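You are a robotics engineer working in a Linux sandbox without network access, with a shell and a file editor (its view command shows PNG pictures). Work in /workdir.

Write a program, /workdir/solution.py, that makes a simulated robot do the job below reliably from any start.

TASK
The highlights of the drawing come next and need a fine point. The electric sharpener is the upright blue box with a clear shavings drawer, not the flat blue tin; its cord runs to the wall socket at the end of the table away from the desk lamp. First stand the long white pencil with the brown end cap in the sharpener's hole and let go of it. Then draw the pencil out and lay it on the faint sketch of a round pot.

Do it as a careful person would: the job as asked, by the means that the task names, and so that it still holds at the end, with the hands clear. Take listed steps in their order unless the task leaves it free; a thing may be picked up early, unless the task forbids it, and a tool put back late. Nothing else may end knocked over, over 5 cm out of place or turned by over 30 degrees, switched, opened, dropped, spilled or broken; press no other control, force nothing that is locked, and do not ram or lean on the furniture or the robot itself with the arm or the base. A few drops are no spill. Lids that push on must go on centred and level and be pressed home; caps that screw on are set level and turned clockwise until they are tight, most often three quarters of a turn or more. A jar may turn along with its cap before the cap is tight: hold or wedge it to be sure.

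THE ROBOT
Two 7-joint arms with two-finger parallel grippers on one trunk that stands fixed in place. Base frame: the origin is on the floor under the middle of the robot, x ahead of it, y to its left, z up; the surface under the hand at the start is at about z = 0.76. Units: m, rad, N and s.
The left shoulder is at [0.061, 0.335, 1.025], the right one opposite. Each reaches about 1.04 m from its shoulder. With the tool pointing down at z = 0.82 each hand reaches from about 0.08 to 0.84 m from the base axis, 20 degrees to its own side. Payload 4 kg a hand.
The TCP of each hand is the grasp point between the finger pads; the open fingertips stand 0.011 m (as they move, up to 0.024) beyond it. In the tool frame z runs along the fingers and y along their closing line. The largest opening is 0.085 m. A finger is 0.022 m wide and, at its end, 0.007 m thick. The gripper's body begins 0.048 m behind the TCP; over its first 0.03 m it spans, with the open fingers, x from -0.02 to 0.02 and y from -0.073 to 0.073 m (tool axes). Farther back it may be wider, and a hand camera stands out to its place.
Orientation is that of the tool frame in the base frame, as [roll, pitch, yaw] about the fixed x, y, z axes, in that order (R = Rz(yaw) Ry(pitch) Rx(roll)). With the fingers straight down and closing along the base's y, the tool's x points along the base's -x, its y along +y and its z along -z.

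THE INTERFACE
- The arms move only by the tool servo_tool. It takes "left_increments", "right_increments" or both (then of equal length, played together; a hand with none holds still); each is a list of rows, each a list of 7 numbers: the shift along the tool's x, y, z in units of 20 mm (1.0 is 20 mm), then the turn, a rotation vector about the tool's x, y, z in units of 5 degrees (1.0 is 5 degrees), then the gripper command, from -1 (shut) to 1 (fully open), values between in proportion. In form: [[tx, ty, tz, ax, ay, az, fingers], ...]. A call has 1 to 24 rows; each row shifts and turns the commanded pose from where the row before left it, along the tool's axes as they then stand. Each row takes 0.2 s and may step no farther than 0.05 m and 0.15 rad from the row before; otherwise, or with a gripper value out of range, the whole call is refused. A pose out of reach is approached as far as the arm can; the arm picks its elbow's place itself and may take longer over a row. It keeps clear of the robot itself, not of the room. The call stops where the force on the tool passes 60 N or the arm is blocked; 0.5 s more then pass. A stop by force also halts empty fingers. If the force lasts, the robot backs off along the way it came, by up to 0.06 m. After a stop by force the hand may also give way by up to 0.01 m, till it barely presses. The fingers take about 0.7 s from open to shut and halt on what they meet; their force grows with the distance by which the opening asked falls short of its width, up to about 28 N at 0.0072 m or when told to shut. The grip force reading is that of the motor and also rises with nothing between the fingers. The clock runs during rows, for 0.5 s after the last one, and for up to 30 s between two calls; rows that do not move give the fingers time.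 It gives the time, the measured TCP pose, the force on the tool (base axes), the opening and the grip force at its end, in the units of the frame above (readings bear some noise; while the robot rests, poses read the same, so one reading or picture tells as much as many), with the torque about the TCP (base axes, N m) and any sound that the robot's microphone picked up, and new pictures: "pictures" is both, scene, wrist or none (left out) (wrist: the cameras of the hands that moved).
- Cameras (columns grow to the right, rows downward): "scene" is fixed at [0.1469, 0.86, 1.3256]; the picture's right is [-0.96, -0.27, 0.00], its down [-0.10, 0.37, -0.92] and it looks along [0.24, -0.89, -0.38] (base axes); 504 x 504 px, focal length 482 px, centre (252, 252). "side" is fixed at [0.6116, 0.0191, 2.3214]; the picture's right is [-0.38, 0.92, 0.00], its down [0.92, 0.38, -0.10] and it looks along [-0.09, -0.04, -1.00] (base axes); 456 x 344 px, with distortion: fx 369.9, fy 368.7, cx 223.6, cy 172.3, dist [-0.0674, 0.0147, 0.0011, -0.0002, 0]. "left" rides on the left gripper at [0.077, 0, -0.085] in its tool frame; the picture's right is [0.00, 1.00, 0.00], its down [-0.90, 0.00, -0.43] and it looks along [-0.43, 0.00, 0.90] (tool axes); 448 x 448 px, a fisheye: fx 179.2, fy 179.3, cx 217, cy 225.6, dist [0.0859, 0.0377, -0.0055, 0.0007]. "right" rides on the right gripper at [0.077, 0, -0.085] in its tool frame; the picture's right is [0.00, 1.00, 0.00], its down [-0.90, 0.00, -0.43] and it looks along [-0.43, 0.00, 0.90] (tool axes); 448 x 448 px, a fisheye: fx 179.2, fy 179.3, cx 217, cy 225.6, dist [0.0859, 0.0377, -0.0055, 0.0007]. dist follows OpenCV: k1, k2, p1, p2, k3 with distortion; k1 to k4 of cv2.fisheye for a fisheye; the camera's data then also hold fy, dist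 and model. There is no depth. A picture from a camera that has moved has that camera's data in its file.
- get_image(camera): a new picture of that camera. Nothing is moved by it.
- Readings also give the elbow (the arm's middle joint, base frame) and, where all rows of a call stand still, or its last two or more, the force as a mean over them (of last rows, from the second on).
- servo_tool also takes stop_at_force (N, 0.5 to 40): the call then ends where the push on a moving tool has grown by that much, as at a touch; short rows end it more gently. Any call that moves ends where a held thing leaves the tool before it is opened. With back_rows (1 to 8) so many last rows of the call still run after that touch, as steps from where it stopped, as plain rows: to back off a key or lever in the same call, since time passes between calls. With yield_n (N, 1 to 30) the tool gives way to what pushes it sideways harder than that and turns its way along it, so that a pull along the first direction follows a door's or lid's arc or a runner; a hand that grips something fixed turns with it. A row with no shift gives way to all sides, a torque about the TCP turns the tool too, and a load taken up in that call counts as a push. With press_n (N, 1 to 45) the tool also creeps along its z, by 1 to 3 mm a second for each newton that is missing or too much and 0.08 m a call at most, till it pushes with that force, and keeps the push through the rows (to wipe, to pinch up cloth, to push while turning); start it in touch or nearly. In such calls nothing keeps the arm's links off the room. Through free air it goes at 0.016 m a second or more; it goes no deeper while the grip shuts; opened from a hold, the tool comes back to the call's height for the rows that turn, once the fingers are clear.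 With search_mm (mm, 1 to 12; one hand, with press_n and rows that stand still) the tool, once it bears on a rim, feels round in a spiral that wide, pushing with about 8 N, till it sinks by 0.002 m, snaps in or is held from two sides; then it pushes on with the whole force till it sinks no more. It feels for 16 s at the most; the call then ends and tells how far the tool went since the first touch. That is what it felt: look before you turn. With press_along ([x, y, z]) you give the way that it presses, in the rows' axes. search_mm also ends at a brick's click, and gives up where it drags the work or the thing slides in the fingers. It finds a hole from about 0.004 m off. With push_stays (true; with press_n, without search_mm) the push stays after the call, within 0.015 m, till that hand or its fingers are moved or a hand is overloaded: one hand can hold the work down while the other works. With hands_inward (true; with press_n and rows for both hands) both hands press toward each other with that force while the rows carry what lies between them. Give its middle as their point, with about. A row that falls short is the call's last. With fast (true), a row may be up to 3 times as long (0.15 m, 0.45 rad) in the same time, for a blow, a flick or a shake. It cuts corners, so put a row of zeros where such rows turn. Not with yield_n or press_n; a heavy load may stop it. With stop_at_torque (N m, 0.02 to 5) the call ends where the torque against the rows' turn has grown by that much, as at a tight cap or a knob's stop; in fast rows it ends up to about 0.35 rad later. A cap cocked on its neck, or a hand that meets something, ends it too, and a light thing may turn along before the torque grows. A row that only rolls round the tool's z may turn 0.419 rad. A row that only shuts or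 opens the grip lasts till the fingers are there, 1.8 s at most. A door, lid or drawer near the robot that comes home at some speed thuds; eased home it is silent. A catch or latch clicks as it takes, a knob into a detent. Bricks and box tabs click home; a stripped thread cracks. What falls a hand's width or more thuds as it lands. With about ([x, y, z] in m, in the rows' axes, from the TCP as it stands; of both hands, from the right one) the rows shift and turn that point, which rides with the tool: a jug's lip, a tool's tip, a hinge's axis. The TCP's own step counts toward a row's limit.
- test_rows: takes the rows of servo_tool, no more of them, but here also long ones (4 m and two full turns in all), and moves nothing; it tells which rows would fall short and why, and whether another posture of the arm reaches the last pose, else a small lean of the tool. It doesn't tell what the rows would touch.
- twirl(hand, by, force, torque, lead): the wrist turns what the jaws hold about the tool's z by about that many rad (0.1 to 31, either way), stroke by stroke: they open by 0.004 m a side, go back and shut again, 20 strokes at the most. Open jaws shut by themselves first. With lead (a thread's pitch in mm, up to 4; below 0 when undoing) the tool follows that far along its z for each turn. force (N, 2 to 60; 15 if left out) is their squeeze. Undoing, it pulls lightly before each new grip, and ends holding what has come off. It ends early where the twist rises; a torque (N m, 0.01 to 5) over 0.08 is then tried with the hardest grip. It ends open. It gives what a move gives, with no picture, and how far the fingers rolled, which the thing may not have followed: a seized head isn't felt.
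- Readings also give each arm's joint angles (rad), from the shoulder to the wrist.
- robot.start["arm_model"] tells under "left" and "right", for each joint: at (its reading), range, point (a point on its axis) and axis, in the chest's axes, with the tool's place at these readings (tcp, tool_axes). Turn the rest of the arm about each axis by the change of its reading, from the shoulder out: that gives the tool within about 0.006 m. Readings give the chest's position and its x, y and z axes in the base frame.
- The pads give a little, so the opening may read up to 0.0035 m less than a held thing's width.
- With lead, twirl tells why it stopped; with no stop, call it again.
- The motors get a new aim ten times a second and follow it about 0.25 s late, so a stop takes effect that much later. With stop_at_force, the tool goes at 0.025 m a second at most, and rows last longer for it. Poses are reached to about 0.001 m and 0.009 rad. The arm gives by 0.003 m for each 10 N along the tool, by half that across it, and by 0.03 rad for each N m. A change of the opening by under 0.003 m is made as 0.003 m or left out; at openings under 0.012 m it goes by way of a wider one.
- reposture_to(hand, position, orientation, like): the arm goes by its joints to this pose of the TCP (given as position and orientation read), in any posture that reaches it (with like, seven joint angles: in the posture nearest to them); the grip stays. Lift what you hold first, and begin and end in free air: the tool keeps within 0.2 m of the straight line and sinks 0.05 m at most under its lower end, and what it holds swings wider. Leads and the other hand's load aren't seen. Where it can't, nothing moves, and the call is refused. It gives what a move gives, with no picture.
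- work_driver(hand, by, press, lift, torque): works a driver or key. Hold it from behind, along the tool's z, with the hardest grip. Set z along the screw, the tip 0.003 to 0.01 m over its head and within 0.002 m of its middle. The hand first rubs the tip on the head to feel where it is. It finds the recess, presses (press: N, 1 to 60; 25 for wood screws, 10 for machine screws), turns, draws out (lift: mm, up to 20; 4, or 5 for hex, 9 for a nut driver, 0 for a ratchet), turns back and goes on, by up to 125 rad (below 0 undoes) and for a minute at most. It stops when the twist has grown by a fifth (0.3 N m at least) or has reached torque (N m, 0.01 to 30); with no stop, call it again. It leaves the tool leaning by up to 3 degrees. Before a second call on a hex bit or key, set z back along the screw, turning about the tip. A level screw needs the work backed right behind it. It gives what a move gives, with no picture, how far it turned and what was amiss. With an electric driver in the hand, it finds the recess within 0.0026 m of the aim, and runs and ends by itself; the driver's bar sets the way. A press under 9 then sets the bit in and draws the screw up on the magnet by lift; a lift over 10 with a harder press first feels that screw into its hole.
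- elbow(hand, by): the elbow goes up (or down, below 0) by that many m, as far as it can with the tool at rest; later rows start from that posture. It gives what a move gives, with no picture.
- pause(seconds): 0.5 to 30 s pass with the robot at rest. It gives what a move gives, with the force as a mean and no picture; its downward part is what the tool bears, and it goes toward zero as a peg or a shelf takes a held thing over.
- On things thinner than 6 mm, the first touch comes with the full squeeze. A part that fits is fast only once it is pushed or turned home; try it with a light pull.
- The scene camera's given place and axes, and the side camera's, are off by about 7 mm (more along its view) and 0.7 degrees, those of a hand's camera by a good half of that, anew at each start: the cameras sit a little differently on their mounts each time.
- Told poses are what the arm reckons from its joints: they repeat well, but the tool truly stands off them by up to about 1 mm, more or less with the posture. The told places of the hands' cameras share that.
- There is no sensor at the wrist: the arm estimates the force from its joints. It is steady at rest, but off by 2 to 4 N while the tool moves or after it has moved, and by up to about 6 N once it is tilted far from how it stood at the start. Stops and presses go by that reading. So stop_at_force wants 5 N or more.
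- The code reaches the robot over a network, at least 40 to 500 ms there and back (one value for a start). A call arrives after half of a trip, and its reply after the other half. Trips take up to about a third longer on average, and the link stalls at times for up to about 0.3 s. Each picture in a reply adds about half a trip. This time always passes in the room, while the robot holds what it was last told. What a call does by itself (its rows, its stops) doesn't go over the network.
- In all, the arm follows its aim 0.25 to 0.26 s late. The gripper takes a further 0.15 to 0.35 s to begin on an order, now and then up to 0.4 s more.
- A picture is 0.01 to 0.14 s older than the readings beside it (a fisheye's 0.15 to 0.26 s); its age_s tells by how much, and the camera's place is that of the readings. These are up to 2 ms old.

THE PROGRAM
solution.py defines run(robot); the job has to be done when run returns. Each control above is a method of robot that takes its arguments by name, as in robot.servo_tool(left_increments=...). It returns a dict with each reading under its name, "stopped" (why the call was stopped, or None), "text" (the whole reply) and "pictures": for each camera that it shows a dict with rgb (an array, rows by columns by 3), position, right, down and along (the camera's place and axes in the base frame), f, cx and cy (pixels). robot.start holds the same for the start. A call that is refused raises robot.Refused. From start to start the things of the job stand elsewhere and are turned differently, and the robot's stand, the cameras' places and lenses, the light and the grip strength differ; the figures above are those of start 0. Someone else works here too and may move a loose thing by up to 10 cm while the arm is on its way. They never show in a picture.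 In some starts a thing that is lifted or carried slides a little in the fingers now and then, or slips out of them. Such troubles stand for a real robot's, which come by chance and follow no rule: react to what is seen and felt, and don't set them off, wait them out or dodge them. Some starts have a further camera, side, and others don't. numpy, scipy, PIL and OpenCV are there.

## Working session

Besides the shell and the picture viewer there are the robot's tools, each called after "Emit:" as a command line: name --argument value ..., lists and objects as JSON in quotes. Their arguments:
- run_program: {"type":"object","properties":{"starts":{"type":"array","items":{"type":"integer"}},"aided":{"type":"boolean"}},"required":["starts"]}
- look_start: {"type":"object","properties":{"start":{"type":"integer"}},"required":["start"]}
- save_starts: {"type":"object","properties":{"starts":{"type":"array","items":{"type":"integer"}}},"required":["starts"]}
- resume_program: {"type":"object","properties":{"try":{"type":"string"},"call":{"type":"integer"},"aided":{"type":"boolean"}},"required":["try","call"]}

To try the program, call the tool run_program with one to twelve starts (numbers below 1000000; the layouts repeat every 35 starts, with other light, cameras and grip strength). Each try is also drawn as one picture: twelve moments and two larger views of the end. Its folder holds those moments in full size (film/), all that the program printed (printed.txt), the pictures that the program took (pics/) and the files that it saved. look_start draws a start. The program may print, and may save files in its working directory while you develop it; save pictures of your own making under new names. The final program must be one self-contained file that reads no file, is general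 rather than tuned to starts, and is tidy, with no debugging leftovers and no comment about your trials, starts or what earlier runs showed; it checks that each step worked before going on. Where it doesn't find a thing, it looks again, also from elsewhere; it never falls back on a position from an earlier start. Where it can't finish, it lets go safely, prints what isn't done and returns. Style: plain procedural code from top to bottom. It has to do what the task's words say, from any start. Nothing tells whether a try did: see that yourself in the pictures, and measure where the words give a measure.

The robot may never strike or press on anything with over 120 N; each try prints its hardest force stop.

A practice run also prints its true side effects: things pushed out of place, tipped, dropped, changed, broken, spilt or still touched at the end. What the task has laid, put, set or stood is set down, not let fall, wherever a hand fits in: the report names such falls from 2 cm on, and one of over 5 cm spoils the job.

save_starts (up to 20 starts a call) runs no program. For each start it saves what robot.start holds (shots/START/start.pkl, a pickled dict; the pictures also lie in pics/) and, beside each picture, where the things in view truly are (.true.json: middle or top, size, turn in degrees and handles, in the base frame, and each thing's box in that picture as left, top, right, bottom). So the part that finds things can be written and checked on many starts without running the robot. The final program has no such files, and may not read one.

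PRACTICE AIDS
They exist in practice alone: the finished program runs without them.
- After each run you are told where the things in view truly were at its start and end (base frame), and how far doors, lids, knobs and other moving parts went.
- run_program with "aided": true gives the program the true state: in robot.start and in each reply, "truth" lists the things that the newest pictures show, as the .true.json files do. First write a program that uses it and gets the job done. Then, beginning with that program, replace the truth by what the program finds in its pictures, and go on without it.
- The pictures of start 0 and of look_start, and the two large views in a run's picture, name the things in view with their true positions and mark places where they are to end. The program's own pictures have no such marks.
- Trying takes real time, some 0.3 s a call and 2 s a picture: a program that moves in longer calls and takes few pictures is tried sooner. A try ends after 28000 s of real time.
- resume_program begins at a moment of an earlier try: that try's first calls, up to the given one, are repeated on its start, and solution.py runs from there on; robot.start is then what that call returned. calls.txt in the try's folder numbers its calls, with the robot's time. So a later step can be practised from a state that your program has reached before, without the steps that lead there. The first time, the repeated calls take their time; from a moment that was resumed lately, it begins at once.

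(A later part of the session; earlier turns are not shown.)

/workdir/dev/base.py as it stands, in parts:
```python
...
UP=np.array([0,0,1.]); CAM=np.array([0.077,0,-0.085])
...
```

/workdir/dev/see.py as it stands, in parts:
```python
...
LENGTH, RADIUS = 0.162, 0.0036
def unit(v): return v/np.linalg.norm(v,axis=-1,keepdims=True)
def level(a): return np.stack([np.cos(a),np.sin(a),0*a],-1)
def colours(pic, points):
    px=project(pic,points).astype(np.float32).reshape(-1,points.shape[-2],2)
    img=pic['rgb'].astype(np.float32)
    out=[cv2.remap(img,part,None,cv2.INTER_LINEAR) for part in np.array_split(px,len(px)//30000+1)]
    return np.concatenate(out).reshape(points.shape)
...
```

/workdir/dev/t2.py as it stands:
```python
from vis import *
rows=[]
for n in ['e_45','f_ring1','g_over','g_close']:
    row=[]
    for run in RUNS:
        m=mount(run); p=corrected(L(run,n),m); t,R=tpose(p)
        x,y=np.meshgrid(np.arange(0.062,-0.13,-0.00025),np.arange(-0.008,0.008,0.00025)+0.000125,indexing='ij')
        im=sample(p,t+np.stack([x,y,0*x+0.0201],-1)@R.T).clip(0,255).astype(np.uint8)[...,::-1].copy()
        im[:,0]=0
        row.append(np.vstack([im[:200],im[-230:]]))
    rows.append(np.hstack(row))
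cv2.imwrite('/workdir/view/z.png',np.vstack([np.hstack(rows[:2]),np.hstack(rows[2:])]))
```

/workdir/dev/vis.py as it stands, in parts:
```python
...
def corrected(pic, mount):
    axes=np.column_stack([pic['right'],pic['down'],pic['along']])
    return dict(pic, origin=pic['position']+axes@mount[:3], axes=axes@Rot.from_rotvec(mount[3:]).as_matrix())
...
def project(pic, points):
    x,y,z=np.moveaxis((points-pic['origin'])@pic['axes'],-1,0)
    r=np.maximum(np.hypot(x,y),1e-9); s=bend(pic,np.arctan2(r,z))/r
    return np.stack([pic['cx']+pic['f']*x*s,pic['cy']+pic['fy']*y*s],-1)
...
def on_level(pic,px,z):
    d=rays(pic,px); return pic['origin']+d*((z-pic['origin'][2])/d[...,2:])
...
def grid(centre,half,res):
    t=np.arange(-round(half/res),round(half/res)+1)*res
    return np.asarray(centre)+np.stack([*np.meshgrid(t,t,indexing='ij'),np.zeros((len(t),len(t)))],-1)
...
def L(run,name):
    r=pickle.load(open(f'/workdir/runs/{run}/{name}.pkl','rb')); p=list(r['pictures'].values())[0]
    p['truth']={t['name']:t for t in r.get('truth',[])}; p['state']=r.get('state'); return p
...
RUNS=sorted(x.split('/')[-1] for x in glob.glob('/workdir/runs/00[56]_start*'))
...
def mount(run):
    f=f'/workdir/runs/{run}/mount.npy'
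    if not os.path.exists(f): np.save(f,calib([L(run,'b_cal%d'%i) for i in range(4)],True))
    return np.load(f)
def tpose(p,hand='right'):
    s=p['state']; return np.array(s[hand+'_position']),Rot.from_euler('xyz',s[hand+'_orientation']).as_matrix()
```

```bash
cd /workdir/dev && cat >> see.py <<'EOF'
MOUTH=0.865
def mouth(pic, centre, half, res):
    pts=grid([*centre[:2],MOUTH],half+0.032,res)
    top=colours(pic,pts)
    r=np.linalg.norm(grid(np.zeros(3),0.032,res),axis=-1)
    def ring(img,radius,width):
        k=np.exp(-((r-radius)/width)**2); return cv2.filter2D(img,-1,k/k.sum())
    red=np.log(top[...,0]+20)
    teal=(top[...,1:].min(-1)-top[...,0])/(top.max(-1)+20)
    edge=ring(red,0.011,0.002)-ring(red,0.015,0.002)
    hue=ring(teal.clip(0),0.026,0.003)
    dark=ring(np.log(top[...,1]+20),0.026,0.003)-ring(np.log(top[...,1]+20),0.018,0.002)
    score=edge*np.minimum(hue/0.1,1)*(np.abs(pts-pts.mean((0,1))).max(-1)<=half)
    i=np.unravel_index(score.argmax(),score.shape)
    far=np.linalg.norm(pts-pts[i],axis=-1)>0.02
    return pts[i],score[i],edge[i],hue[i],dark[i],(score*far).max()
EOF
cat > t6.py <<'EOF'
from see import *
import time,sys
for n in sys.argv[1:]:
  for run in RUNS:
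    m=mount(run)
    p=corrected(L(run,n),m); c=np.array(L(run,'c_ring0')['truth']['sharpener']['top']); t0=time.time()
    r=mouth(p,np.array([0.8,-0.25]),0.35,0.001); q=mouth(p,r[0],0.003,0.0002)
    print(n,run[9:],(r[0]-c)[:2]*1000,np.array(r[1:]),(q[0]-c)[:2]*1000,'%.1fs'%(time.time()-t0))
EOF
python3 t6.py b_cal3 e_45 c_ring0 f_ring0 f_ring1 f_ring2 i_stand0 i_back
```

```text
b_cal3 1 [2. 1.] [0.35 0.35 0.1  0.6  0.15] [2.4 1. ] 1.0s
b_cal3 19 [ 3. -4.] [0.37 0.37 0.12 0.48 0.24] [ 3.4 -3.8] 0.7s
b_cal3 4 [ 8. -4.] [0.19 0.19 0.1  0.44 0.12] [ 7.6 -4.2] 0.6s
b_cal3 10 [ 1. -1.] [0.32 0.32 0.11 0.58 0.15] [ 1.  -0.6] 0.6s
b_cal3 11 [0. 0.] [0.26 0.26 0.1  0.45 0.12] [0. 0.] 0.6s
b_cal3 14 [7. 0.] [0.17 0.17 0.1  0.36 0.11] [6.8 0.4] 0.7s
b_cal3 3 [2. 0.] [0.26 0.26 0.1  0.47 0.13] [2. 0.] 0.7s
b_cal3 5 [-95.  68.] [ 0.11  0.11  0.1  -0.01  0.1 ] [-94.8  68. ] 0.8s
b_cal3 7 [ 4. -2.] [0.22 0.22 0.12 0.4  0.13] [ 4.2 -2.6] 0.8s
b_cal3 8 [10. -7.] [0.25 0.28 0.09 0.5  0.13] [ 9.6 -7.2] 0.8s
b_cal3 9 [-33.  -2.] [ 0.12  0.12  0.11 -0.06  0.1 ] [-33.   -1.8] 0.8s
e_45 1 [2. 2.] [0.37 0.38 0.1  0.6  0.16] [1.8 2. ] 0.9s
e_45 19 [ 2. -2.] [0.42 0.42 0.14 0.52 0.21] [ 2.4 -2.2] 0.8s
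e_45 4 [ 3. -1.] [0.23 0.23 0.13 0.49 0.16] [ 3.4 -1.2] 0.9s
e_45 10 [1. 1.] [0.36 0.36 0.13 0.58 0.16] [0.6 0.6] 0.7s
e_45 11 [-1.  0.] [0.3  0.3  0.12 0.51 0.14] [-0.8  0.4] 0.8s
e_45 14 [4. 1.] [0.19 0.19 0.12 0.42 0.13] [4.2 0.8] 0.8s
e_45 3 [2. 0.] [0.31 0.31 0.11 0.55 0.14] [1.4 0.2] 0.8s
e_45 5 [ 4. -3.] [0.14 0.21 0.07 0.43 0.1 ] [ 3.6 -2.6] 0.8s
e_45 7 [ 2. -1.] [0.26 0.26 0.13 0.47 0.14] [ 2.2 -1.2] 0.9s
e_45 8 [ 5. -5.] [0.33 0.33 0.11 0.58 0.15] [ 5.4 -5.2] 0.8s
e_45 9 [ 3. -3.] [0.17 0.17 0.1  0.41 0.12] [ 3.4 -3.4] 0.8s
c_ring0 1 [1. 2.] [0.43 0.43 0.15 0.58 0.11] [0.6 1.8] 0.8s
c_ring0 19 [1. 1.] [0.47 0.47 0.17 0.59 0.21] [1.2 0.6] 0.8s
c_ring0 4 [3. 1.] [0.36 0.36 0.18 0.56 0.15] [2.8 1. ] 0.8s
c_ring0 10 [0. 1.] [0.43 0.43 0.2  0.58 0.17] [0.  0.6] 0.8s
c_ring0 11 [0. 1.] [0.4  0.4  0.17 0.56 0.13] [0.4 1.4] 0.7s
c_ring0 14 [2. 0.] [0.33 0.33 0.18 0.55 0.11] [2.4 0. ] 0.9s
c_ring0 3 [-1.  1.] [0.43 0.43 0.17 0.6  0.13] [-0.6  0.8] 0.9s
c_ring0 5 [ 3. -2.] [0.31 0.31 0.13 0.57 0.12] [ 3.  -1.6] 0.9s
c_ring0 7 [ 0. -1.] [0.38 0.38 0.19 0.57 0.15] [ 0.2 -0.8] 0.8s
c_ring0 8 [ 2. -1.] [0.4  0.4  0.17 0.6  0.15] [ 2.  -1.4] 1.0s
c_ring0 9 [ 2. -2.] [0.33 0.33 0.16 0.52 0.12] [ 2.4 -1.8] 1.0s
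f_ring0 1 [1. 1.] [0.45 0.45 0.14 0.56 0.11] [0.6 1. ] 0.9s
f_ring0 19 [ 1. -0.] [0.48 0.48 0.16 0.54 0.2 ] [ 1.  -0.2] 0.9s
f_ring0 4 [3. 0.] [0.35 0.35 0.18 0.53 0.14] [ 3.  -0.2] 0.9s
f_ring0 10 [0. 0.] [0.44 0.44 0.17 0.55 0.11] [-0.2  0.4] 1.0s
f_ring0 11 [1. 2.] [0.41 0.41 0.16 0.51 0.1 ] [0.6 2.2] 1.0s
f_ring0 14 [3. 0.] [0.32 0.32 0.18 0.5  0.1 ] [ 2.6 -0.4] 0.9s
f_ring0 3 [0. 0.] [0.41 0.41 0.17 0.57 0.12] [0. 0.] 1.0s
f_ring0 5 [ 3. -2.] [0.32 0.32 0.12 0.51 0.12] [ 3.  -1.8] 0.9s
f_ring0 7 [ 0. -1.] [0.36 0.36 0.19 0.53 0.13] [ 0.4 -1.4] 0.9s
f_ring0 8 [ 2. -2.] [0.42 0.42 0.17 0.56 0.11] [ 2.2 -2.2] 0.9s
f_ring0 9 [ 2. -3.] [0.32 0.32 0.15 0.48 0.09] [ 2.4 -2.8] 0.7s
f_ring1 1 [1. 0.] [0.35 0.36 0.1  0.61 0.13] [1.2 0.4] 0.7s
f_ring1 19 [ 1. -1.] [0.4  0.4  0.14 0.54 0.2 ] [ 1.4 -0.8] 0.7s
f_ring1 4 [ 3. -1.] [0.27 0.27 0.14 0.57 0.12] [ 2.6 -0.8] 0.8s
f_ring1 10 [0. 0.] [0.5  0.5  0.18 0.49 0.14] [-0.4  0.2] 0.7s
f_ring1 11 [0. 1.] [0.46 0.46 0.18 0.49 0.12] [-0.2  0.8] 0.7s
f_ring1 14 [ 2. -1.] [0.41 0.41 0.19 0.49 0.13] [ 2.2 -0.8] 0.7s
f_ring1 3 [-1. -1.] [0.44 0.44 0.18 0.53 0.12] [-0.6 -0.6] 0.7s
f_ring1 5 [ 2. -2.] [0.42 0.42 0.13 0.47 0.1 ] [ 1.6 -2.2] 0.7s
f_ring1 7 [ 0. -1.] [0.42 0.42 0.2  0.5  0.14] [ 0.  -1.4] 0.7s
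f_ring1 8 [ 1. -2.] [0.48 0.48 0.18 0.51 0.1 ] [ 1.2 -2.4] 0.7s
f_ring1 9 [ 2. -3.] [0.41 0.41 0.15 0.46 0.09] [ 1.8 -2.6] 0.7s
f_ring2 1 [0. 3.] [0.37 0.37 0.1  0.61 0.17] [0.2 2.6] 0.7s
f_ring2 19 [1. 2.] [0.38 0.38 0.12 0.63 0.16] [1.2 1.6] 0.7s
f_ring2 4 [3. 2.] [0.33 0.33 0.15 0.59 0.16] [2.6 2. ] 0.8s
f_ring2 10 [-1.  2.] [0.47 0.47 0.2  0.57 0.15] [-0.6  1.6] 0.8s
f_ring2 11 [0. 2.] [0.44 0.44 0.17 0.57 0.14] [0.2 1.8] 0.7s
f_ring2 14 [1. 1.] [0.4  0.4  0.18 0.52 0.12] [1.2 0.6] 0.7s
f_ring2 3 [-1.  1.] [0.45 0.45 0.18 0.59 0.12] [-0.8  1.4] 0.7s
f_ring2 5 [2. 0.] [0.37 0.37 0.13 0.56 0.08] [2.  0.4] 0.8s
f_ring2 7 [0. 0.] [0.42 0.42 0.19 0.55 0.14] [-0.4 -0.2] 0.8s
f_ring2 8 [1. 0.] [0.44 0.44 0.18 0.59 0.11] [ 1.4 -0.2] 0.7s
f_ring2 9 [ 2. -1.] [0.38 0.38 0.17 0.52 0.1 ] [ 1.8 -0.8] 0.8s
i_stand0 1 [0. 1.] [0.47 0.47 0.15 0.49 0.09] [-0.4  1. ] 0.8s
i_stand0 19 [ 0. -0.] [0.48 0.48 0.19 0.5  0.26] [-0.2  0.4] 0.8s
i_stand0 4 [2. 0.] [0.45 0.45 0.17 0.46 0.14] [1.8 0.4] 0.7s
i_stand0 10 [-1.  1.] [0.47 0.47 0.19 0.5  0.16] [-1.   0.8] 0.7s
i_stand0 11 [0. 1.] [0.43 0.43 0.19 0.48 0.13] [-0.4  1. ] 0.8s
i_stand0 14 [1. 0.] [0.41 0.41 0.18 0.49 0.2 ] [ 1.  -0.2] 0.7s
i_stand0 3 [-1.  1.] [0.43 0.43 0.18 0.49 0.12] [-1.   0.6] 0.7s
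i_stand0 5 [ 2. -1.] [0.4  0.4  0.13 0.46 0.1 ] [ 1.6 -1. ] 0.7s
i_stand0 7 [-1. -1.] [0.42 0.42 0.19 0.49 0.2 ] [-0.8 -0.6] 0.7s
i_stand0 8 [ 1. -1.] [0.46 0.46 0.17 0.49 0.16] [ 0.8 -0.8] 0.7s
i_stand0 9 [ 1. -2.] [0.4  0.4  0.16 0.47 0.13] [ 1.4 -1.8] 0.7s
i_back 1 [1. 1.] [0.39 0.39 0.12 0.61 0.13] [0.8 1. ] 0.7s
i_back 19 [ 1. -0.] [0.39 0.39 0.14 0.61 0.24] [0.8 0.4] 0.8s
i_back 4 [3. 0.] [0.31 0.31 0.15 0.59 0.15] [3.  0.4] 0.7s
i_back 10 [0. 1.] [0.38 0.38 0.15 0.59 0.24] [-0.4  0.8] 0.7s
i_back 11 [1. 1.] [0.37 0.37 0.15 0.6  0.2 ] [0.8 1. ] 0.8s
i_back 14 [2. 0.] [0.34 0.34 0.15 0.6  0.13] [ 2.  -0.2] 0.8s
i_back 3 [0. 1.] [0.38 0.38 0.14 0.61 0.15] [-0.2  0.8] 0.7s
i_back 5 [ 3. -1.] [0.29 0.29 0.11 0.61 0.12] [ 3. -1.] 0.6s
i_back 7 [0. 0.] [0.36 0.36 0.16 0.6  0.22] [ 0.4 -0.4] 0.7s
i_back 8 [2. 0.] [0.32 0.32 0.14 0.61 0.17] [ 1.6 -0.4] 0.7s
i_back 9 [ 3. -2.] [0.32 0.32 0.13 0.57 0.13] [ 2.6 -1.8] 0.7s
```

```bash
cd /workdir/dev && cat > t7.py <<'EOF'
from see import *
def meet(ps,pts):
    A=np.zeros((3,3));b=np.zeros(3)
    for p,x in zip(ps,pts):
        d=unit(x-p['origin']); M=np.eye(3)-np.outer(d,d); A+=M; b+=M@p['origin']
    return np.linalg.solve(A,b)
for run in RUNS:
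    m=mount(run); c=np.array(L(run,'c_ring0')['truth']['sharpener']['top'])
    ps=[corrected(L(run,n),m) for n in('f_ring1','f_ring2','i_back','i_stand0')]
    x=[mouth(p,c,0.006,0.0002)[0] for p in ps]
    X=meet(ps[:2],x[:2])
    print(run,c[2]*1000,(X-c)*1000,[ ((on_level(p,project(p,q),X[2])-X)*1000)[:2] for p,q in zip(ps,x)], m*1000)
EOF
python3 t7.py; python3 t2.py
```

```text
005_start1 825.0 [-1.3   1.19 41.79] [array([ 0.29, -0.01]), array([-0.3 , -0.15]), array([ 0.32, -0.57]), array([ 0.47, -0.6 ])] [  2.45  -3.08   2.85 -15.49  -2.07  11.05]
005_start19 825.0 [-0.75  0.73 41.76] [array([ 0.2, -0.1]), array([-0.29, -0.05]), array([-0.32, -0.12]), array([-0.06, -0.57])] [-2.73  1.56 -0.75 -8.8  -4.37 -2.67]
005_start4 825.0 [ 0.23  0.91 42.07] [array([ 0.14, -0.09]), array([-0.2 , -0.02]), array([ 0.51, -0.29]), array([ 0.87, -0.8 ])] [-0.31  1.51  3.72  2.26  2.38  0.95]
006_start10 825.0 [-1.5   0.93 42.04] [array([ 0.1 , -0.03]), array([-0.08,  0.01]), array([-1. , -0.1]), array([-0.21, -0.13])] [-3.5  -0.38  4.21  0.64  1.94 -5.89]
006_start11 825.0 [-0.75  1.3  41.49] [array([-0.2 ,  0.03]), array([0.2 , 0.02]), array([-0.08, -0.25]), array([-0.2 , -0.27])] [-4.51  2.96 -2.71 -1.92 -9.19 -0.95]
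006_start14 825.0 [ 0.61 -0.15 42.25] [array([ 0.39, -0.02]), array([-0.4 , -0.09]), array([-0.99, -0.29]), array([-0.4 , -0.12])] [-3.06 -3.42  0.69  8.66  5.   -2.78]
006_start3 825.0 [-2.17  0.44 42.89] [array([0.12, 0.01]), array([-0.08, -0.01]), array([-1.19,  0.37]), array([0.09, 0.21])] [-5.06  4.52  3.68 -3.5  -4.31 -7.92]
006_start5 825.0 [-0.09 -0.85 43.85] [array([-0.11,  0.03]), array([0.12, 0.04]), array([-0.97, -0.02]), array([ 0.3 , -0.14])] [ 3.58  0.08 -0.22  3.82 -5.13  2.71]
006_start7 825.0 [-1.09 -0.81 41.81] [array([ 0.14, -0.02]), array([-0.15, -0.02]), array([-0.43,  0.32]), array([-0.35,  0.16])] [ 1.64 -0.61 -2.07 -0.12  1.1   3.18]
006_start8 825.0 [-0.34 -1.21 43.32] [array([-0.04,  0.01]), array([0.01, 0.03]), array([-1.61,  0.98]), array([-0.06,  0.47])] [ 2.49  1.32 -4.84 -1.24 -1.7   5.11]
006_start9 825.0 [ 0.49 -1.71 42.66] [array([ 0.02, -0.02]), array([-0.02, -0.04]), array([-0.66, -0.08]), array([-0.03, -0.1 ])] [ 5.23 -0.04  0.16  6.12 -4.56  1.1 ]
```

View /workdir/view/z.png

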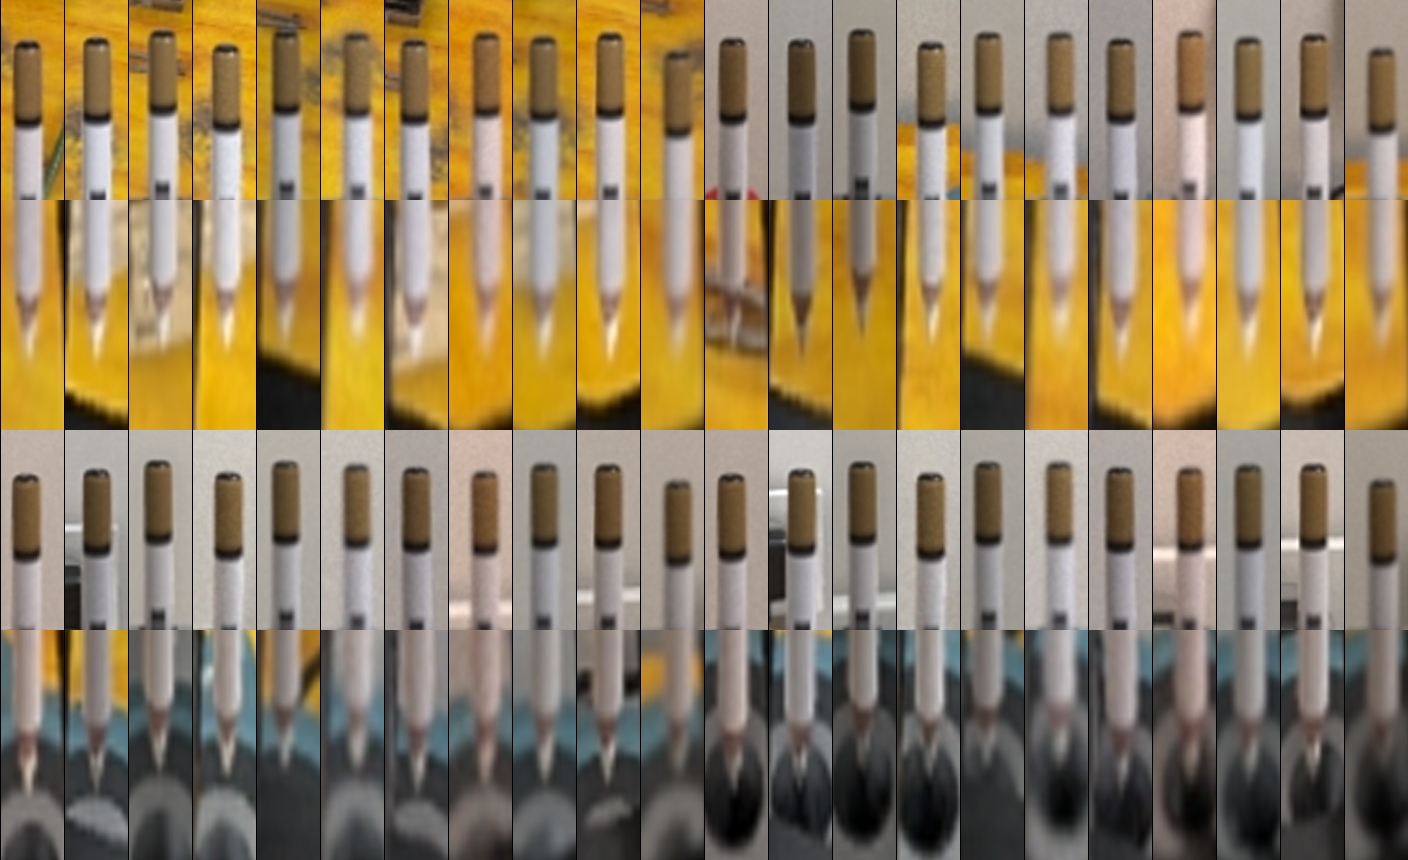

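```bash
cd /workdir/dev && cat >> see.py <<'EOF'
PAINT=np.array([[0.002,.66,.54,.36],[0.0162,.66,.54,.36],[0.0178,.27,.25,.22],[0.0192,.27,.25,.22],[0.0215,1,1,1],[0.141,1,1,1],[0.146,.72,.6,.56]])
HEAD=np.arange(0.002,0.034,0.0005); FOOT=np.arange(0.122,0.149,0.0005)
def mismatch(pic,caps,axes,stations):
    tint=np.stack([np.interp(stations,PAINT[:,0],c) for c in PAINT.T[1:]],-1)
    across=unit(np.cross(axes,caps-pic['origin']))[:,None]; toward=np.cross(axes[:,None],across)
    line=caps[:,None]+stations[:,None]*axes[:,None]
    seen=np.hstack([np.log((colours(pic,line+RADIUS*(np.cos(a)*toward+np.sin(a)*across))+5)/tint) for a in (-0.7,0,0.7)])
    return seen.std(1).mean(-1)
def narrow(cost,x,spans):
    for span in spans:
        n=len(x); tries=x+np.mgrid[(slice(-1,1,11j),)*n].reshape(n,-1).T*span
        c=cost(tries); x=tries[c.argmin()]
    return x,c.min()
def held(pic,p,R,depth=0.0201):
    def place(x):
        axes=unit(np.c_[-np.ones(len(x)),x[:,3],x[:,1]])
        return np.c_[0*x[:,0],x[:,2],0*x[:,0]+depth]-x[:,:1]*axes,axes
    def cost(x,parts=(HEAD,FOOT)):
        caps,axes=place(x); return sum(mismatch(pic,p+caps@R.T,axes@R.T,s) for s in parts)
    pad=lambda x:np.c_[x,np.zeros((len(x),4-x.shape[1]))]
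    g=np.mgrid[0.03:0.075:0.001,-0.2:0.2:0.01].reshape(2,-1).T; x=pad(g)[cost(pad(g)).argmin()]
    for k in (1,1,0.5,0.25):
        t=x+np.mgrid[-2:3,-2:3,-2:3,-2:3].reshape(4,-1).T*k*[0.0005,0.005,0.0005,0.005]; c=cost(t); x=t[c.argmin()]
    caps,axes=place(x[None])
    return x,caps[0]+LENGTH*axes[0],cost(x[None],[HEAD])[0],cost(x[None],[FOOT])[0]
def standing(pics,hole):
    floor=hole-0.042*UP
    def place(x):
        axes=-unit(np.c_[x,np.ones(len(x))]); return hole-0.015*UP-(LENGTH-0.027)*axes,axes
    g=np.mgrid[-0.2:0.2:0.005,-0.2:0.2:0.005].reshape(2,-1).T
    c=np.array([mismatch(p,*place(g),HEAD) for p in pics]); i=c.sum(0).argmin()
    return place(g[i][None]),c[:,i],c.min(1),np.percentile(c,10,axis=1)
EOF
cat > t8.py <<'EOF'
from see import *
import time
def axis(t):
    a,b=np.radians([t['yaw'],t['tilt']]); dz=t['foot_top_z'][1]-t['foot_top_z'][0]
    return level(a)*abs(np.cos(b))-UP*np.sin(b) if dz>0.012 else level(a)
for run in RUNS:
    m=mount(run)
    for n in ['e_lift','e_45','f_ring2','g_over','g_close']:
        pic=corrected(L(run,n),m); p,R=tpose(pic); t0=time.time()
        x,tip,a,b=held(pic,p,R); t=pic['truth'].get('white charcoal pencil')
        tt=R.T@(np.array(t['centre'])+0.081*axis(t)-p)*1000 if t else None
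        print(run[9:],n,x*1000,'tip',tip*1000,'%.2f %.2f'%(a,b),'true',tt,'%.1f'%(time.time()-t0))
EOF
python3 t8.py
```

```text
1 e_lift [53.5  7.5 -0.5 -2.5] tip [-108.5    -0.77   20.91] 0.17 0.10 true [-108.74   -0.75   20.59] 0.7
1 e_45 [51.88  8.75 -0.5   2.5 ] tip [-110.12   -0.22   21.06] 0.14 0.11 true [-109.79   -0.07   20.83] 0.6
1 f_ring2 [51.62  7.5  -1.25 12.5 ] tip [-110.36    0.13   20.93] 0.16 0.14 true [-111.11    0.08   20.34] 0.6
1 g_over [51.13  8.75 -1.38 16.25] tip [-110.86    0.43   21.07] 0.13 0.14 true [-110.8    -0.64   20.06] 0.6
1 g_close [51.25  7.5  -1.   15.  ] tip [-110.73    0.66   20.93] 0.14 0.11 true [-111.3    -0.02   20.15] 0.6
19 e_lift [ 55.75 173.75   1.5    7.5 ] tip [-104.68    2.29   38.29] 0.13 0.18 true [-109.01    0.47   20.4 ] 0.5
19 e_45 [52.62 10.    0.88  2.5 ] tip [-109.37    1.15   21.19] 0.13 0.12 true [-108.98    0.66   20.88] 0.6
19 f_ring2 [52.38  7.5   0.    8.75] tip [-109.62    0.96   20.92] 0.12 0.08 true [-109.61   -0.12   19.31] 0.5
19 g_over [52.12  5.   -0.38  0.  ] tip [-109.87   -0.38   20.65] 0.12 0.13 true [-110.23    0.53   21.12] 0.5
19 g_close [52.25  5.   -0.38 -3.75] tip [-109.75   -0.79   20.65] 0.13 0.10 true [-110.09    0.77   19.72] 0.5
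4 e_lift [53.12 -3.75 -0.88 -1.25] tip [-108.87   -1.01   19.69] 0.11 0.11 true [-108.59    0.03   21.08] 0.4
4 e_45 [54.88  8.75  1.38  5.  ] tip [-107.12    1.91   21.04] 0.14 0.11 true [-108.84    0.07   20.39] 0.5
4 f_ring2 [ 55.     7.5   -1.5  -21.25] tip [-106.97   -3.77   20.9 ] 0.13 0.12 true [-108.91    0.47   20.68] 0.6
4 g_over [55.25 15.   -0.88  1.25] tip [-106.74   -0.74   21.7 ] 0.14 0.15 true [-109.1    -0.22   20.27] 0.5
4 g_close [55.12 22.5  -0.25 13.75] tip [-106.84    1.22   22.5 ] 0.15 0.11 true [-108.9    -0.24   20.71] 0.4
10 e_lift [53.62 10.    0.    0.  ] tip [-108.37    0.     21.18] 0.13 0.09 true [-109.38   -0.48   20.5 ] 0.5
10 e_45 [51.13 27.5   1.13  3.75] tip [-110.83    1.54   23.15] 0.13 0.11 true [-108.69    1.05   22.75] 0.5
10 f_ring2 [51.62 26.25  0.38 13.75] tip [-110.33    1.89   23.  ] 0.16 0.11 true [-109.26    1.57   22.42] 0.5
10 g_over [51.75 25.    0.38 -3.75] tip [-110.21   -0.04   22.86] 0.13 0.13 true [-109.19    1.84   21.39] 0.5
10 g_close [51.62 26.25  0.5  11.25] tip [-110.33    1.74   23.  ] 0.12 0.12 true [-109.69    1.77   21.78] 0.5
11 e_lift [53.62 11.25  1.63 -7.5 ] tip [-108.37    0.81   21.32] 0.14 0.10 true [-108.25   -0.25   21.02] 0.6
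11 e_45 [54.88 13.75  0.12 -1.25] tip [-107.11   -0.01   21.57] 0.16 0.11 true [-107.81    0.17   21.2 ] 0.6
11 f_ring2 [55.12 17.5  -0.25 -1.25] tip [-106.86   -0.38   21.97] 0.17 0.10 true [-107.2    -0.15   21.01] 0.6
11 g_over [55.25 23.75 -0.62 11.25] tip [-106.71    0.58   22.63] 0.14 0.13 true [-107.5    -0.29   21.2 ] 0.4
11 g_close [55.   22.5  -1.   11.25] tip [-106.97    0.2    22.51] 0.14 0.13 true [-108.3    -0.6    21.28] 0.5
14 e_lift [52.62  3.75 -1.25  1.25] tip [-109.37   -1.11   20.51] 0.16 0.10 true [-109.33   -0.32   20.68] 0.5
14 e_45 [54.62 17.5   1.88  1.25] tip [-107.36    2.01   21.98] 0.16 0.11 true [-108.59    0.2    20.46] 0.5
14 f_ring2 [55.   16.25  0.88  8.75] tip [-106.98    1.81   21.84] 0.13 0.14 true [-108.3    -0.41   21.  ] 0.5
14 g_over [54.5 20.   1.5 15. ] tip [-107.47    3.11   22.25] 0.14 0.10 true [-108.59    0.3    20.51] 0.5
14 g_close [55.12 18.75  1.   11.25] tip [-106.85    2.2    22.1 ] 0.14 0.08 true [-108.     -0.     20.59] 0.5
3 e_lift [51.5   1.25  0.25  3.75] tip [-110.5     0.66   20.24] 0.12 0.11 true [-108.76   -0.3    19.9 ] 0.6
3 e_45 [52.25  0.    0.5   5.  ] tip [-109.75    1.05   20.1 ] 0.14 0.11 true [-109.11   -0.16   21.19] 0.4
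3 f_ring2 [53.   -1.25 -0.62 10.  ] tip [-108.99    0.46   19.96] 0.15 0.13 true [-108.35   -0.71   19.93] 0.4
3 g_over [52.88  2.5  -0.62 -3.75] tip [-109.12   -1.03   20.37] 0.13 0.12 true [-109.7    -0.17   20.72] 0.5
3 g_close [52.88  2.5   0.12 15.  ] tip [-109.11    1.76   20.37] 0.15 0.10 true [-108.9     0.04   19.8 ] 0.5
5 e_lift [ 51.38   0.     0.25 -10.  ] tip [-110.62   -0.86   20.1 ] 0.13 0.11 true [-109.22    0.56   20.3 ] 0.4
5 e_45 [54.38  7.5   2.25  1.25] tip [-107.62    2.38   20.91] 0.14 0.11 true [-108.94    0.21   20.34] 0.6
5 f_ring2 [55.   11.25  1.63  8.75] tip [-106.99    2.56   21.3 ] 0.13 0.10 true [-109.26   -0.17   19.37] 0.6
5 g_over [  50.12 -153.75    0.75   -1.25] tip [-110.58    0.61    3.1 ] 0.13 0.20 true [-110.7    -0.46   19.48] 0.5
5 g_close [53.38 12.5   1.75 12.5 ] tip [-108.61    3.11   21.46] 0.13 0.10 true [-110.4    -0.06   19.5 ] 0.6
7 e_lift [53.62  6.25  0.12 -2.5 ] tip [-108.37   -0.15   20.78] 0.13 0.11 true [-108.65    0.37   20.12] 0.6
7 e_45 [53.25  7.5   0.5   1.25] tip [-108.75    0.64   20.92] 0.13 0.09 true [-108.25   -0.26   20.9 ] 0.5
7 f_ring2 [53.25  5.    0.75  0.  ] tip [-108.75    0.75   20.64] 0.12 0.13 true [-108.74   -0.31   21.31] 0.6
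7 g_over [ 54.38  23.75  -1.25 -27.5 ] tip [-107.55   -4.21   22.65] 0.14 0.11 true [-108.4     0.49   21.12] 0.6
7 g_close [53.75 10.    0.38 13.75] tip [-108.23    1.86   21.18] 0.14 0.10 true [-108.9    -0.25   20.44] 0.5
8 e_lift [51.88 -3.75  1.63 -5.  ] tip [-110.12    1.07   19.69] 0.12 0.11 true [-108.56   -1.05   20.52] 0.6
8 e_45 [53.88  0.    1.13  1.25] tip [-108.12    1.26   20.1 ] 0.13 0.11 true [-110.24   -0.85   20.37] 0.5
8 f_ring2 [54.12  7.5   0.12  3.75] tip [-107.87    0.53   20.91] 0.14 0.09 true [-108.95   -0.89   20.3 ] 0.6
8 g_over [53.88  7.5  -0.5  -1.25] tip [-108.12   -0.64   20.91] 0.12 0.13 true [-110.31    0.34   19.75] 0.7
8 g_close [54.  12.5  0.5 12.5] tip [-107.98    1.85   21.45] 0.13 0.10 true [-109.61    0.63   20.1 ] 0.7
9 e_lift [53.25 12.5   1.63 -2.5 ] tip [-108.74    1.35   21.46] 0.11 0.09 true [-109.3    -0.31   20.59] 0.7
9 e_45 [49.75 23.75  2.12  0.  ] tip [-112.22    2.12   22.77] 0.15 0.11 true [-111.94   -0.5    21.11] 0.7
9 f_ring2 [50.38 25.    1.25 11.25] tip [-111.58    2.51   22.89] 0.14 0.13 true [-111.77   -0.34   20.56] 0.7
9 g_over [50.25 27.5   1.63 12.5 ] tip [-111.7     3.02   23.17] 0.16 0.13 true [-112.13   -0.79   21.46] 0.7
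9 g_close [50.5  28.75  1.75 11.25] tip [-111.45    3.     23.3 ] 0.16 0.10 true [-112.02    0.17   20.76] 0.6
```

```bash
cd /workdir/dev && cat > t9.py <<'EOF'
from see import *
from scipy.ndimage import gaussian_filter1d as gf, minimum_filter1d
def axis(t):
    a,b=np.radians([t['yaw'],t['tilt']]); dz=t['foot_top_z'][1]-t['foot_top_z'][0]
    return level(a)*abs(np.cos(b))-UP*np.sin(b) if dz>0.012 else level(a)
DEPTH=0.0201; BAND,CONE=0.0203,0.1435
def held(pic,p,R,dbg=None):
    x=np.arange(0.07,-0.135,-0.00025); y=np.arange(-32,33)*0.00025
    z=DEPTH-RADIUS
    pts=np.stack(np.broadcast_arrays(x[:,None],y,z),-1)
    strip=colours(pic,p+pts@R.T)
    line=strip[:,24:41].mean(1)
    rise=gf(line[:,2],3,order=1)*(x>0.01); i=rise.argmax()
    white=np.log(line[:,2]+5)*2-np.log(line[:,0]+5)
    before=minimum_filter1d(white,41,origin=20)
    drop=np.r_[before[:-16]-white[16:],np.zeros(16)]*(abs(x[i]-x-0.123)<0.03)
    k=np.argmax(drop>0.3)
    fall=-gf(white,5,order=1); j=k+fall[k:k+24].argmax()
    edges=np.linalg.norm(gf(strip[j-50:j-10],1.5,axis=1,order=1),axis=-1).mean(0)
    side=y[14+(edges[:-28]*edges[28:]).argmax()]
    eye=(pic['origin']-p)@R
    tilt=np.linspace(-0.25,0.25,501)[:,None]
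    ray=np.array([x[i],x[j]])-eye[0]
    at=eye[0]+ray*(z-eye[2]-tilt*eye[0])/(z-eye[2]+tilt*ray)
    n=abs((at[:,0]-at[:,1])*np.hypot(1,tilt[:,0])-(CONE-BAND)).argmin()
    u=unit(np.array([-1,0,tilt[n,0]]))
    tip=np.array([at[n,1],side,DEPTH-tilt[n,0]*at[n,1]])+(LENGTH-CONE)*u
    if dbg is not None:
        im=strip.clip(0,255).astype(np.uint8)[...,::-1].copy(); im[i,:12]=im[j,:12]=im[k,:5]=(0,0,255); im[j-50:j-10,int(round(side/0.00025))+32]=(0,255,0); dbg.append(np.vstack([im[40:200],im[-260:]]))
    return tip,u,rise[i],x[i],x[i]-x[j]
if __name__=='__main__':
  rows=[]
  for n in ['e_lift','e_45','g_over','g_close']:
    row=[]
    for run in RUNS:
        m=mount(run)
        pic=corrected(L(run,n),m); p,R=tpose(pic)
        tip,u,*r=held(pic,p,R,row); t=pic['truth'].get('white charcoal pencil')
        tt=R.T@(np.array(t['centre'])+0.081*axis(t)-p)*1000 if t else None
        print(run[9:],n,'tip',tip*1000,'true',tt,'tilt %.3f'%u[2],np.array(r)*[1,1000,1000])
    rows.append(np.hstack(row))
  cv2.imwrite('/workdir/view/z.png',np.vstack([np.hstack(rows[:2]),np.hstack(rows[2:])]))
EOF
python3 t9.py
```

```text
1 e_lift tip [-108.43    4.     20.75] true [-108.74   -0.75   20.59] tilt 0.006 [ 11.1   33.25 122.25]
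19 e_lift tip [-109.44    0.5    20.43] true [-109.01    0.47   20.4 ] tilt 0.003 [ 15.87  32.25 122.75]
4 e_lift tip [-108.5    -1.25   19.56] true [-108.59    0.03   21.08] tilt -0.005 [ 15.93  33.25 124.  ]
10 e_lift tip [-108.31    0.5    20.86] true [-109.38   -0.48   20.5 ] tilt 0.007 [ 18.29  33.25 122.  ]
11 e_lift tip [-108.11    1.     20.96] true [-108.25   -0.25   21.02] tilt 0.008 [  9.68  33.5  122.  ]
14 e_lift tip [-109.37   -1.     20.54] true [-109.33   -0.32   20.68] tilt 0.004 [ 13.77  32.25 122.5 ]
3 e_lift tip [-110.45   -0.5    19.88] true [-108.76   -0.3    19.9 ] tilt -0.002 [ 16.73  31.25 123.5 ]
5 e_lift tip [-110.45   -0.75   19.88] true [-109.22    0.56   20.3 ] tilt -0.002 [  8.91  31.25 123.5 ]
7 e_lift tip [-108.12    0.5    20.75] true [-108.65    0.37   20.12] tilt 0.006 [ 13.94  33.5  122.25]
8 e_lift tip [-110.08    1.5    19.22] true [-108.56   -1.05   20.52] tilt -0.008 [ 11.18  31.75 124.5 ]
9 e_lift tip [-108.53    1.5    20.86] true [-109.3    -0.31   20.59] tilt 0.007 [ 12.11  33.   122.  ]
1 e_45 tip [-109.97   -1.     20.43] true [-109.79   -0.07   20.83] tilt 0.003 [ 16.68  31.75 122.75]
19 e_45 tip [-109.15   -3.25   20.21] true [-108.98    0.66   20.88] tilt 0.001 [ 18.14  32.5  123.  ]
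4 e_45 tip [-107.09   -4.     20.53] true [-108.84    0.07   20.39] tilt 0.004 [ 15.93  34.5  122.5 ]
10 e_45 tip [-110.89   -2.5    22.54] true [-108.69    1.05   22.75] tilt 0.022 [ 17.44  30.5  119.5 ]
11 e_45 tip [-106.88    0.     21.17] true [-107.81    0.17   21.2 ] tilt 0.010 [ 14.8   34.75 121.75]
14 e_45 tip [-107.19    1.5    21.49] true [-108.59    0.2    20.46] tilt 0.013 [ 13.32  34.25 121.  ]
3 e_45 tip [-109.46   -1.5    19.88] true [-109.11   -0.16   21.19] tilt -0.002 [ 17.28  32.25 123.5 ]
5 e_45 tip [-107.44    1.75   20.42] true [-108.94    0.21   20.34] tilt 0.003 [ 11.44  34.25 122.75]
7 e_45 tip [-108.69    0.     20.43] true [-108.25   -0.26   20.9 ] tilt 0.003 [ 15.21  33.   122.75]
8 e_45 tip [-108.03    0.75   19.56] true [-110.24   -0.85   20.37] tilt -0.005 [ 16.44  33.75 124.  ]
9 e_45 tip [-112.21    1.75   22.23] true [-111.94   -0.5    21.11] tilt 0.019 [ 10.9   29.25 120.  ]
1 g_over tip [-110.73    3.5    20.43] true [-110.8    -0.64   20.06] tilt 0.003 [ 13.37  31.   122.75]
19 g_over tip [-109.59   -3.     20.54] true [-110.23    0.53   21.12] tilt 0.004 [ 12.18  32.   122.5 ]
4 g_over tip [-106.56   -0.25   21.59] true [-109.1    -0.22   20.27] tilt 0.014 [ 13.13  35.   121.  ]
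10 g_over tip [-110.04   -1.75   22.63] true [-109.19    1.84   21.39] tilt 0.023 [ 12.61  31.25 119.25]
11 g_over tip [-106.72   -0.5    22.02] true [-107.5    -0.29   21.2 ] tilt 0.018 [ 12.68  34.75 120.5 ]
14 g_over tip [-108.28   -2.     14.47] true [-108.59    0.3    20.51] tilt -0.052 [ 11.21  34.   132.25]
3 g_over tip [-109.    -1.5   20.1] true [-109.7    -0.17   20.72] tilt 0.000 [ 12.46  32.75 123.25]
5 g_over tip [51.86 -1.5   7.14] true [-110.7    -0.46   19.48] tilt 0.243 [  9.32  32.25 -36.  ]
7 g_over tip [-107.54    4.     21.07] true [-108.4     0.49   21.12] tilt 0.009 [ 11.43  34.   121.75]
8 g_over tip [-108.14    0.     20.97] true [-110.31    0.34   19.75] tilt 0.008 [ 12.28  33.5  122.  ]
9 g_over tip [-112.62   -4.      3.09] true [-112.13   -0.79   21.46] tilt -0.149 [  7.43  29.5  152.25]
1 g_close tip [-110.64   -0.75   20.54] true [-111.3    -0.02   20.15] tilt 0.004 [ 12.95  31.   122.5 ]
19 g_close tip [-109.59   -0.25   20.54] true [-110.09    0.77   19.72] tilt 0.004 [ 13.22  32.   122.5 ]
4 g_close tip [-106.71   -0.25   21.7 ] true [-108.9    -0.24   20.71] tilt 0.015 [ 12.02  34.75 120.75]
10 g_close tip [-110.34    0.25   22.31] true [-109.69    1.77   21.78] tilt 0.020 [ 12.86  31.   119.75]
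11 g_close tip [-106.69   -1.25   21.81] true [-108.3    -0.6    21.28] tilt 0.016 [ 11.74  34.75 120.75]
14 g_close tip [-106.5     0.75   22.44] true [-108.     -0.     20.59] tilt 0.022 [ 11.73  34.75 119.5 ]
3 g_close tip [-109.02    0.     19.55] true [-108.9     0.04   19.8 ] tilt -0.005 [ 12.96  32.75 124.  ]
5 g_close tip [-108.3     2.     20.86] true [-110.4    -0.06   19.5 ] tilt 0.007 [  8.97  33.25 122.  ]
7 g_close tip [-108.12    0.5    20.75] true [-108.9    -0.25   20.44] tilt 0.006 [ 11.19  33.5  122.25]
8 g_close tip [-107.85    0.5    20.75] true [-109.61    0.63   20.1 ] tilt 0.006 [ 12.78  33.75 122.25]
9 g_close tip [-111.62    2.     22.89] true [-112.02    0.17   20.76] tilt 0.025 [  6.74  29.75 119.  ]
```

View /workdir/view/z.png

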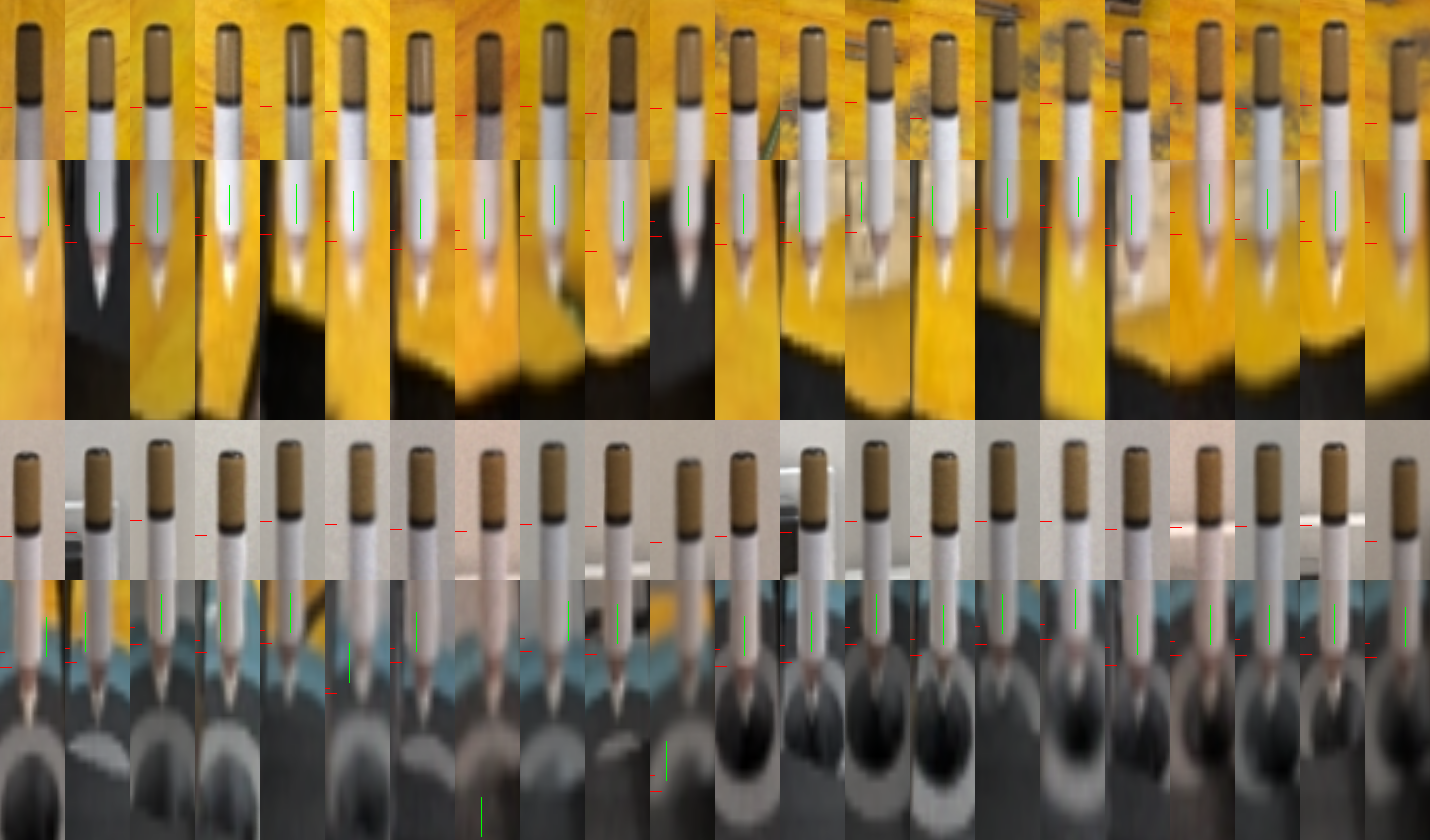

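```bash
cd /workdir/dev && cat > t10.py <<'EOF'
from see import *
from t9 import axis
def meet(ps,pts):
    A=np.zeros((3,3));b=np.zeros(3)
    for p,x in zip(ps,pts):
        d=unit(x-p['origin']); M=np.eye(3)-np.outer(d,d); A+=M; b+=M@p['origin']
    return np.linalg.solve(A,b)
ims=[]
for run in RUNS:
    m=mount(run); c=np.array(L(run,'c_ring0')['truth']['sharpener']['top'])
    ps=[corrected(L(run,n),m) for n in('f_ring1','f_ring2','i_back','i_stand0','c_ring0','m_end')]
    X=meet(ps[:2],[mouth(p,c,0.006,0.0002)[0] for p in ps[:2]])
    (cap,u),a,b,pc=standing(ps[2:4],X)
    t=ps[3]['truth']['white charcoal pencil']
    e=(cap[0]+0.081*u[0]-t['centre']-(X-c-0.042*UP))*1000
    print(run,a,b,pc,'centre err',e,u[0],axis(t),'empty',standing([ps[4]],X)[2],standing([ps[0]],X)[2])
    row=[]
    for p in ps[2:4]:
        im=cv2.resize(p['rgb'][140:330,170:270,::-1],None,fx=1.6,fy=1.6,interpolation=cv2.INTER_CUBIC)
        for s in (0,0.0203,0.06,0.12):
            q=(project(p,cap[0]+s*u[0])-[170,140]+0.5)*1.6-0.5; cv2.circle(im,tuple(np.round(q).astype(int)),1,(0,255,0),-1)
        row.append(im)
    ims.append(np.vstack(row))
cv2.imwrite('/workdir/view/z.png',np.hstack(ims))
EOF
python3 t10.py
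```

```text
005_start1 [0.26 0.19] [0.14 0.19] [0.43 0.4 ] centre err [ 1.11 -0.19 -0.04] [ 0.03 -0.01 -1.  ] [ 0.03 -0.01 -1.  ] empty [0.42] [0.42]
005_start19 [0.26 0.18] [0.15 0.18] [0.42 0.39] centre err [ 0.43 -0.59 -0.44] [-0.12 -0.04 -0.99] [-0.1  -0.04 -0.99] empty [0.36] [0.42]
005_start4 [0.27 0.13] [0.18 0.13] [0.48 0.43] centre err [ 0.94  0.01 -0.6 ] [-0.13 -0.07 -0.99] [-0.07 -0.05 -1.  ] empty [0.35] [0.39]
006_start10 [0.16 0.23] [0.16 0.23] [0.41 0.44] centre err [ 0.3   0.46 -0.42] [ 0.12  0.01 -0.99] [ 0.12  0.   -0.99] empty [0.39] [0.36]
006_start11 [0.2  0.17] [0.13 0.17] [0.42 0.45] centre err [ 0.35  0.27 -0.02] [-0.02 -0.   -1.  ] [-0. -0. -1.] empty [0.43] [0.37]
006_start14 [0.19 0.28] [0.17 0.26] [0.42 0.43] centre err [ 0.57 -0.39 -0.41] [ 0.12 -0.03 -0.99] [ 0.12 -0.03 -0.99] empty [0.42] [0.42]
006_start3 [0.14 0.15] [0.13 0.15] [0.41 0.43] centre err [ 0.75  0.11 -0.45] [-0.07  0.11 -0.99] [-0.03  0.05 -1.  ] empty [0.42] [0.38]
006_start5 [0.2  0.25] [0.18 0.25] [0.43 0.41] centre err [-0.09  0.02 -0.39] [ 0.09 -0.07 -0.99] [ 0.09 -0.06 -0.99] empty [0.22] [0.37]
006_start7 [0.24 0.18] [0.14 0.18] [0.41 0.43] centre err [ 0.35  1.3  -0.08] [-0.02  0.05 -1.  ] [-0.    0.02 -1.  ] empty [0.42] [0.37]
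006_start8 [0.16 0.19] [0.12 0.13] [0.42 0.42] centre err [ 0.55  0.91 -0.43] [-0.08  0.09 -0.99] [-0.05  0.07 -1.  ] empty [0.25] [0.41]
006_start9 [0.2  0.26] [0.17 0.26] [0.43 0.4 ] centre err [ 0.31  0.39 -0.44] [ 0.12  0.03 -0.99] [ 0.12  0.03 -0.99] empty [0.37] [0.33]
```

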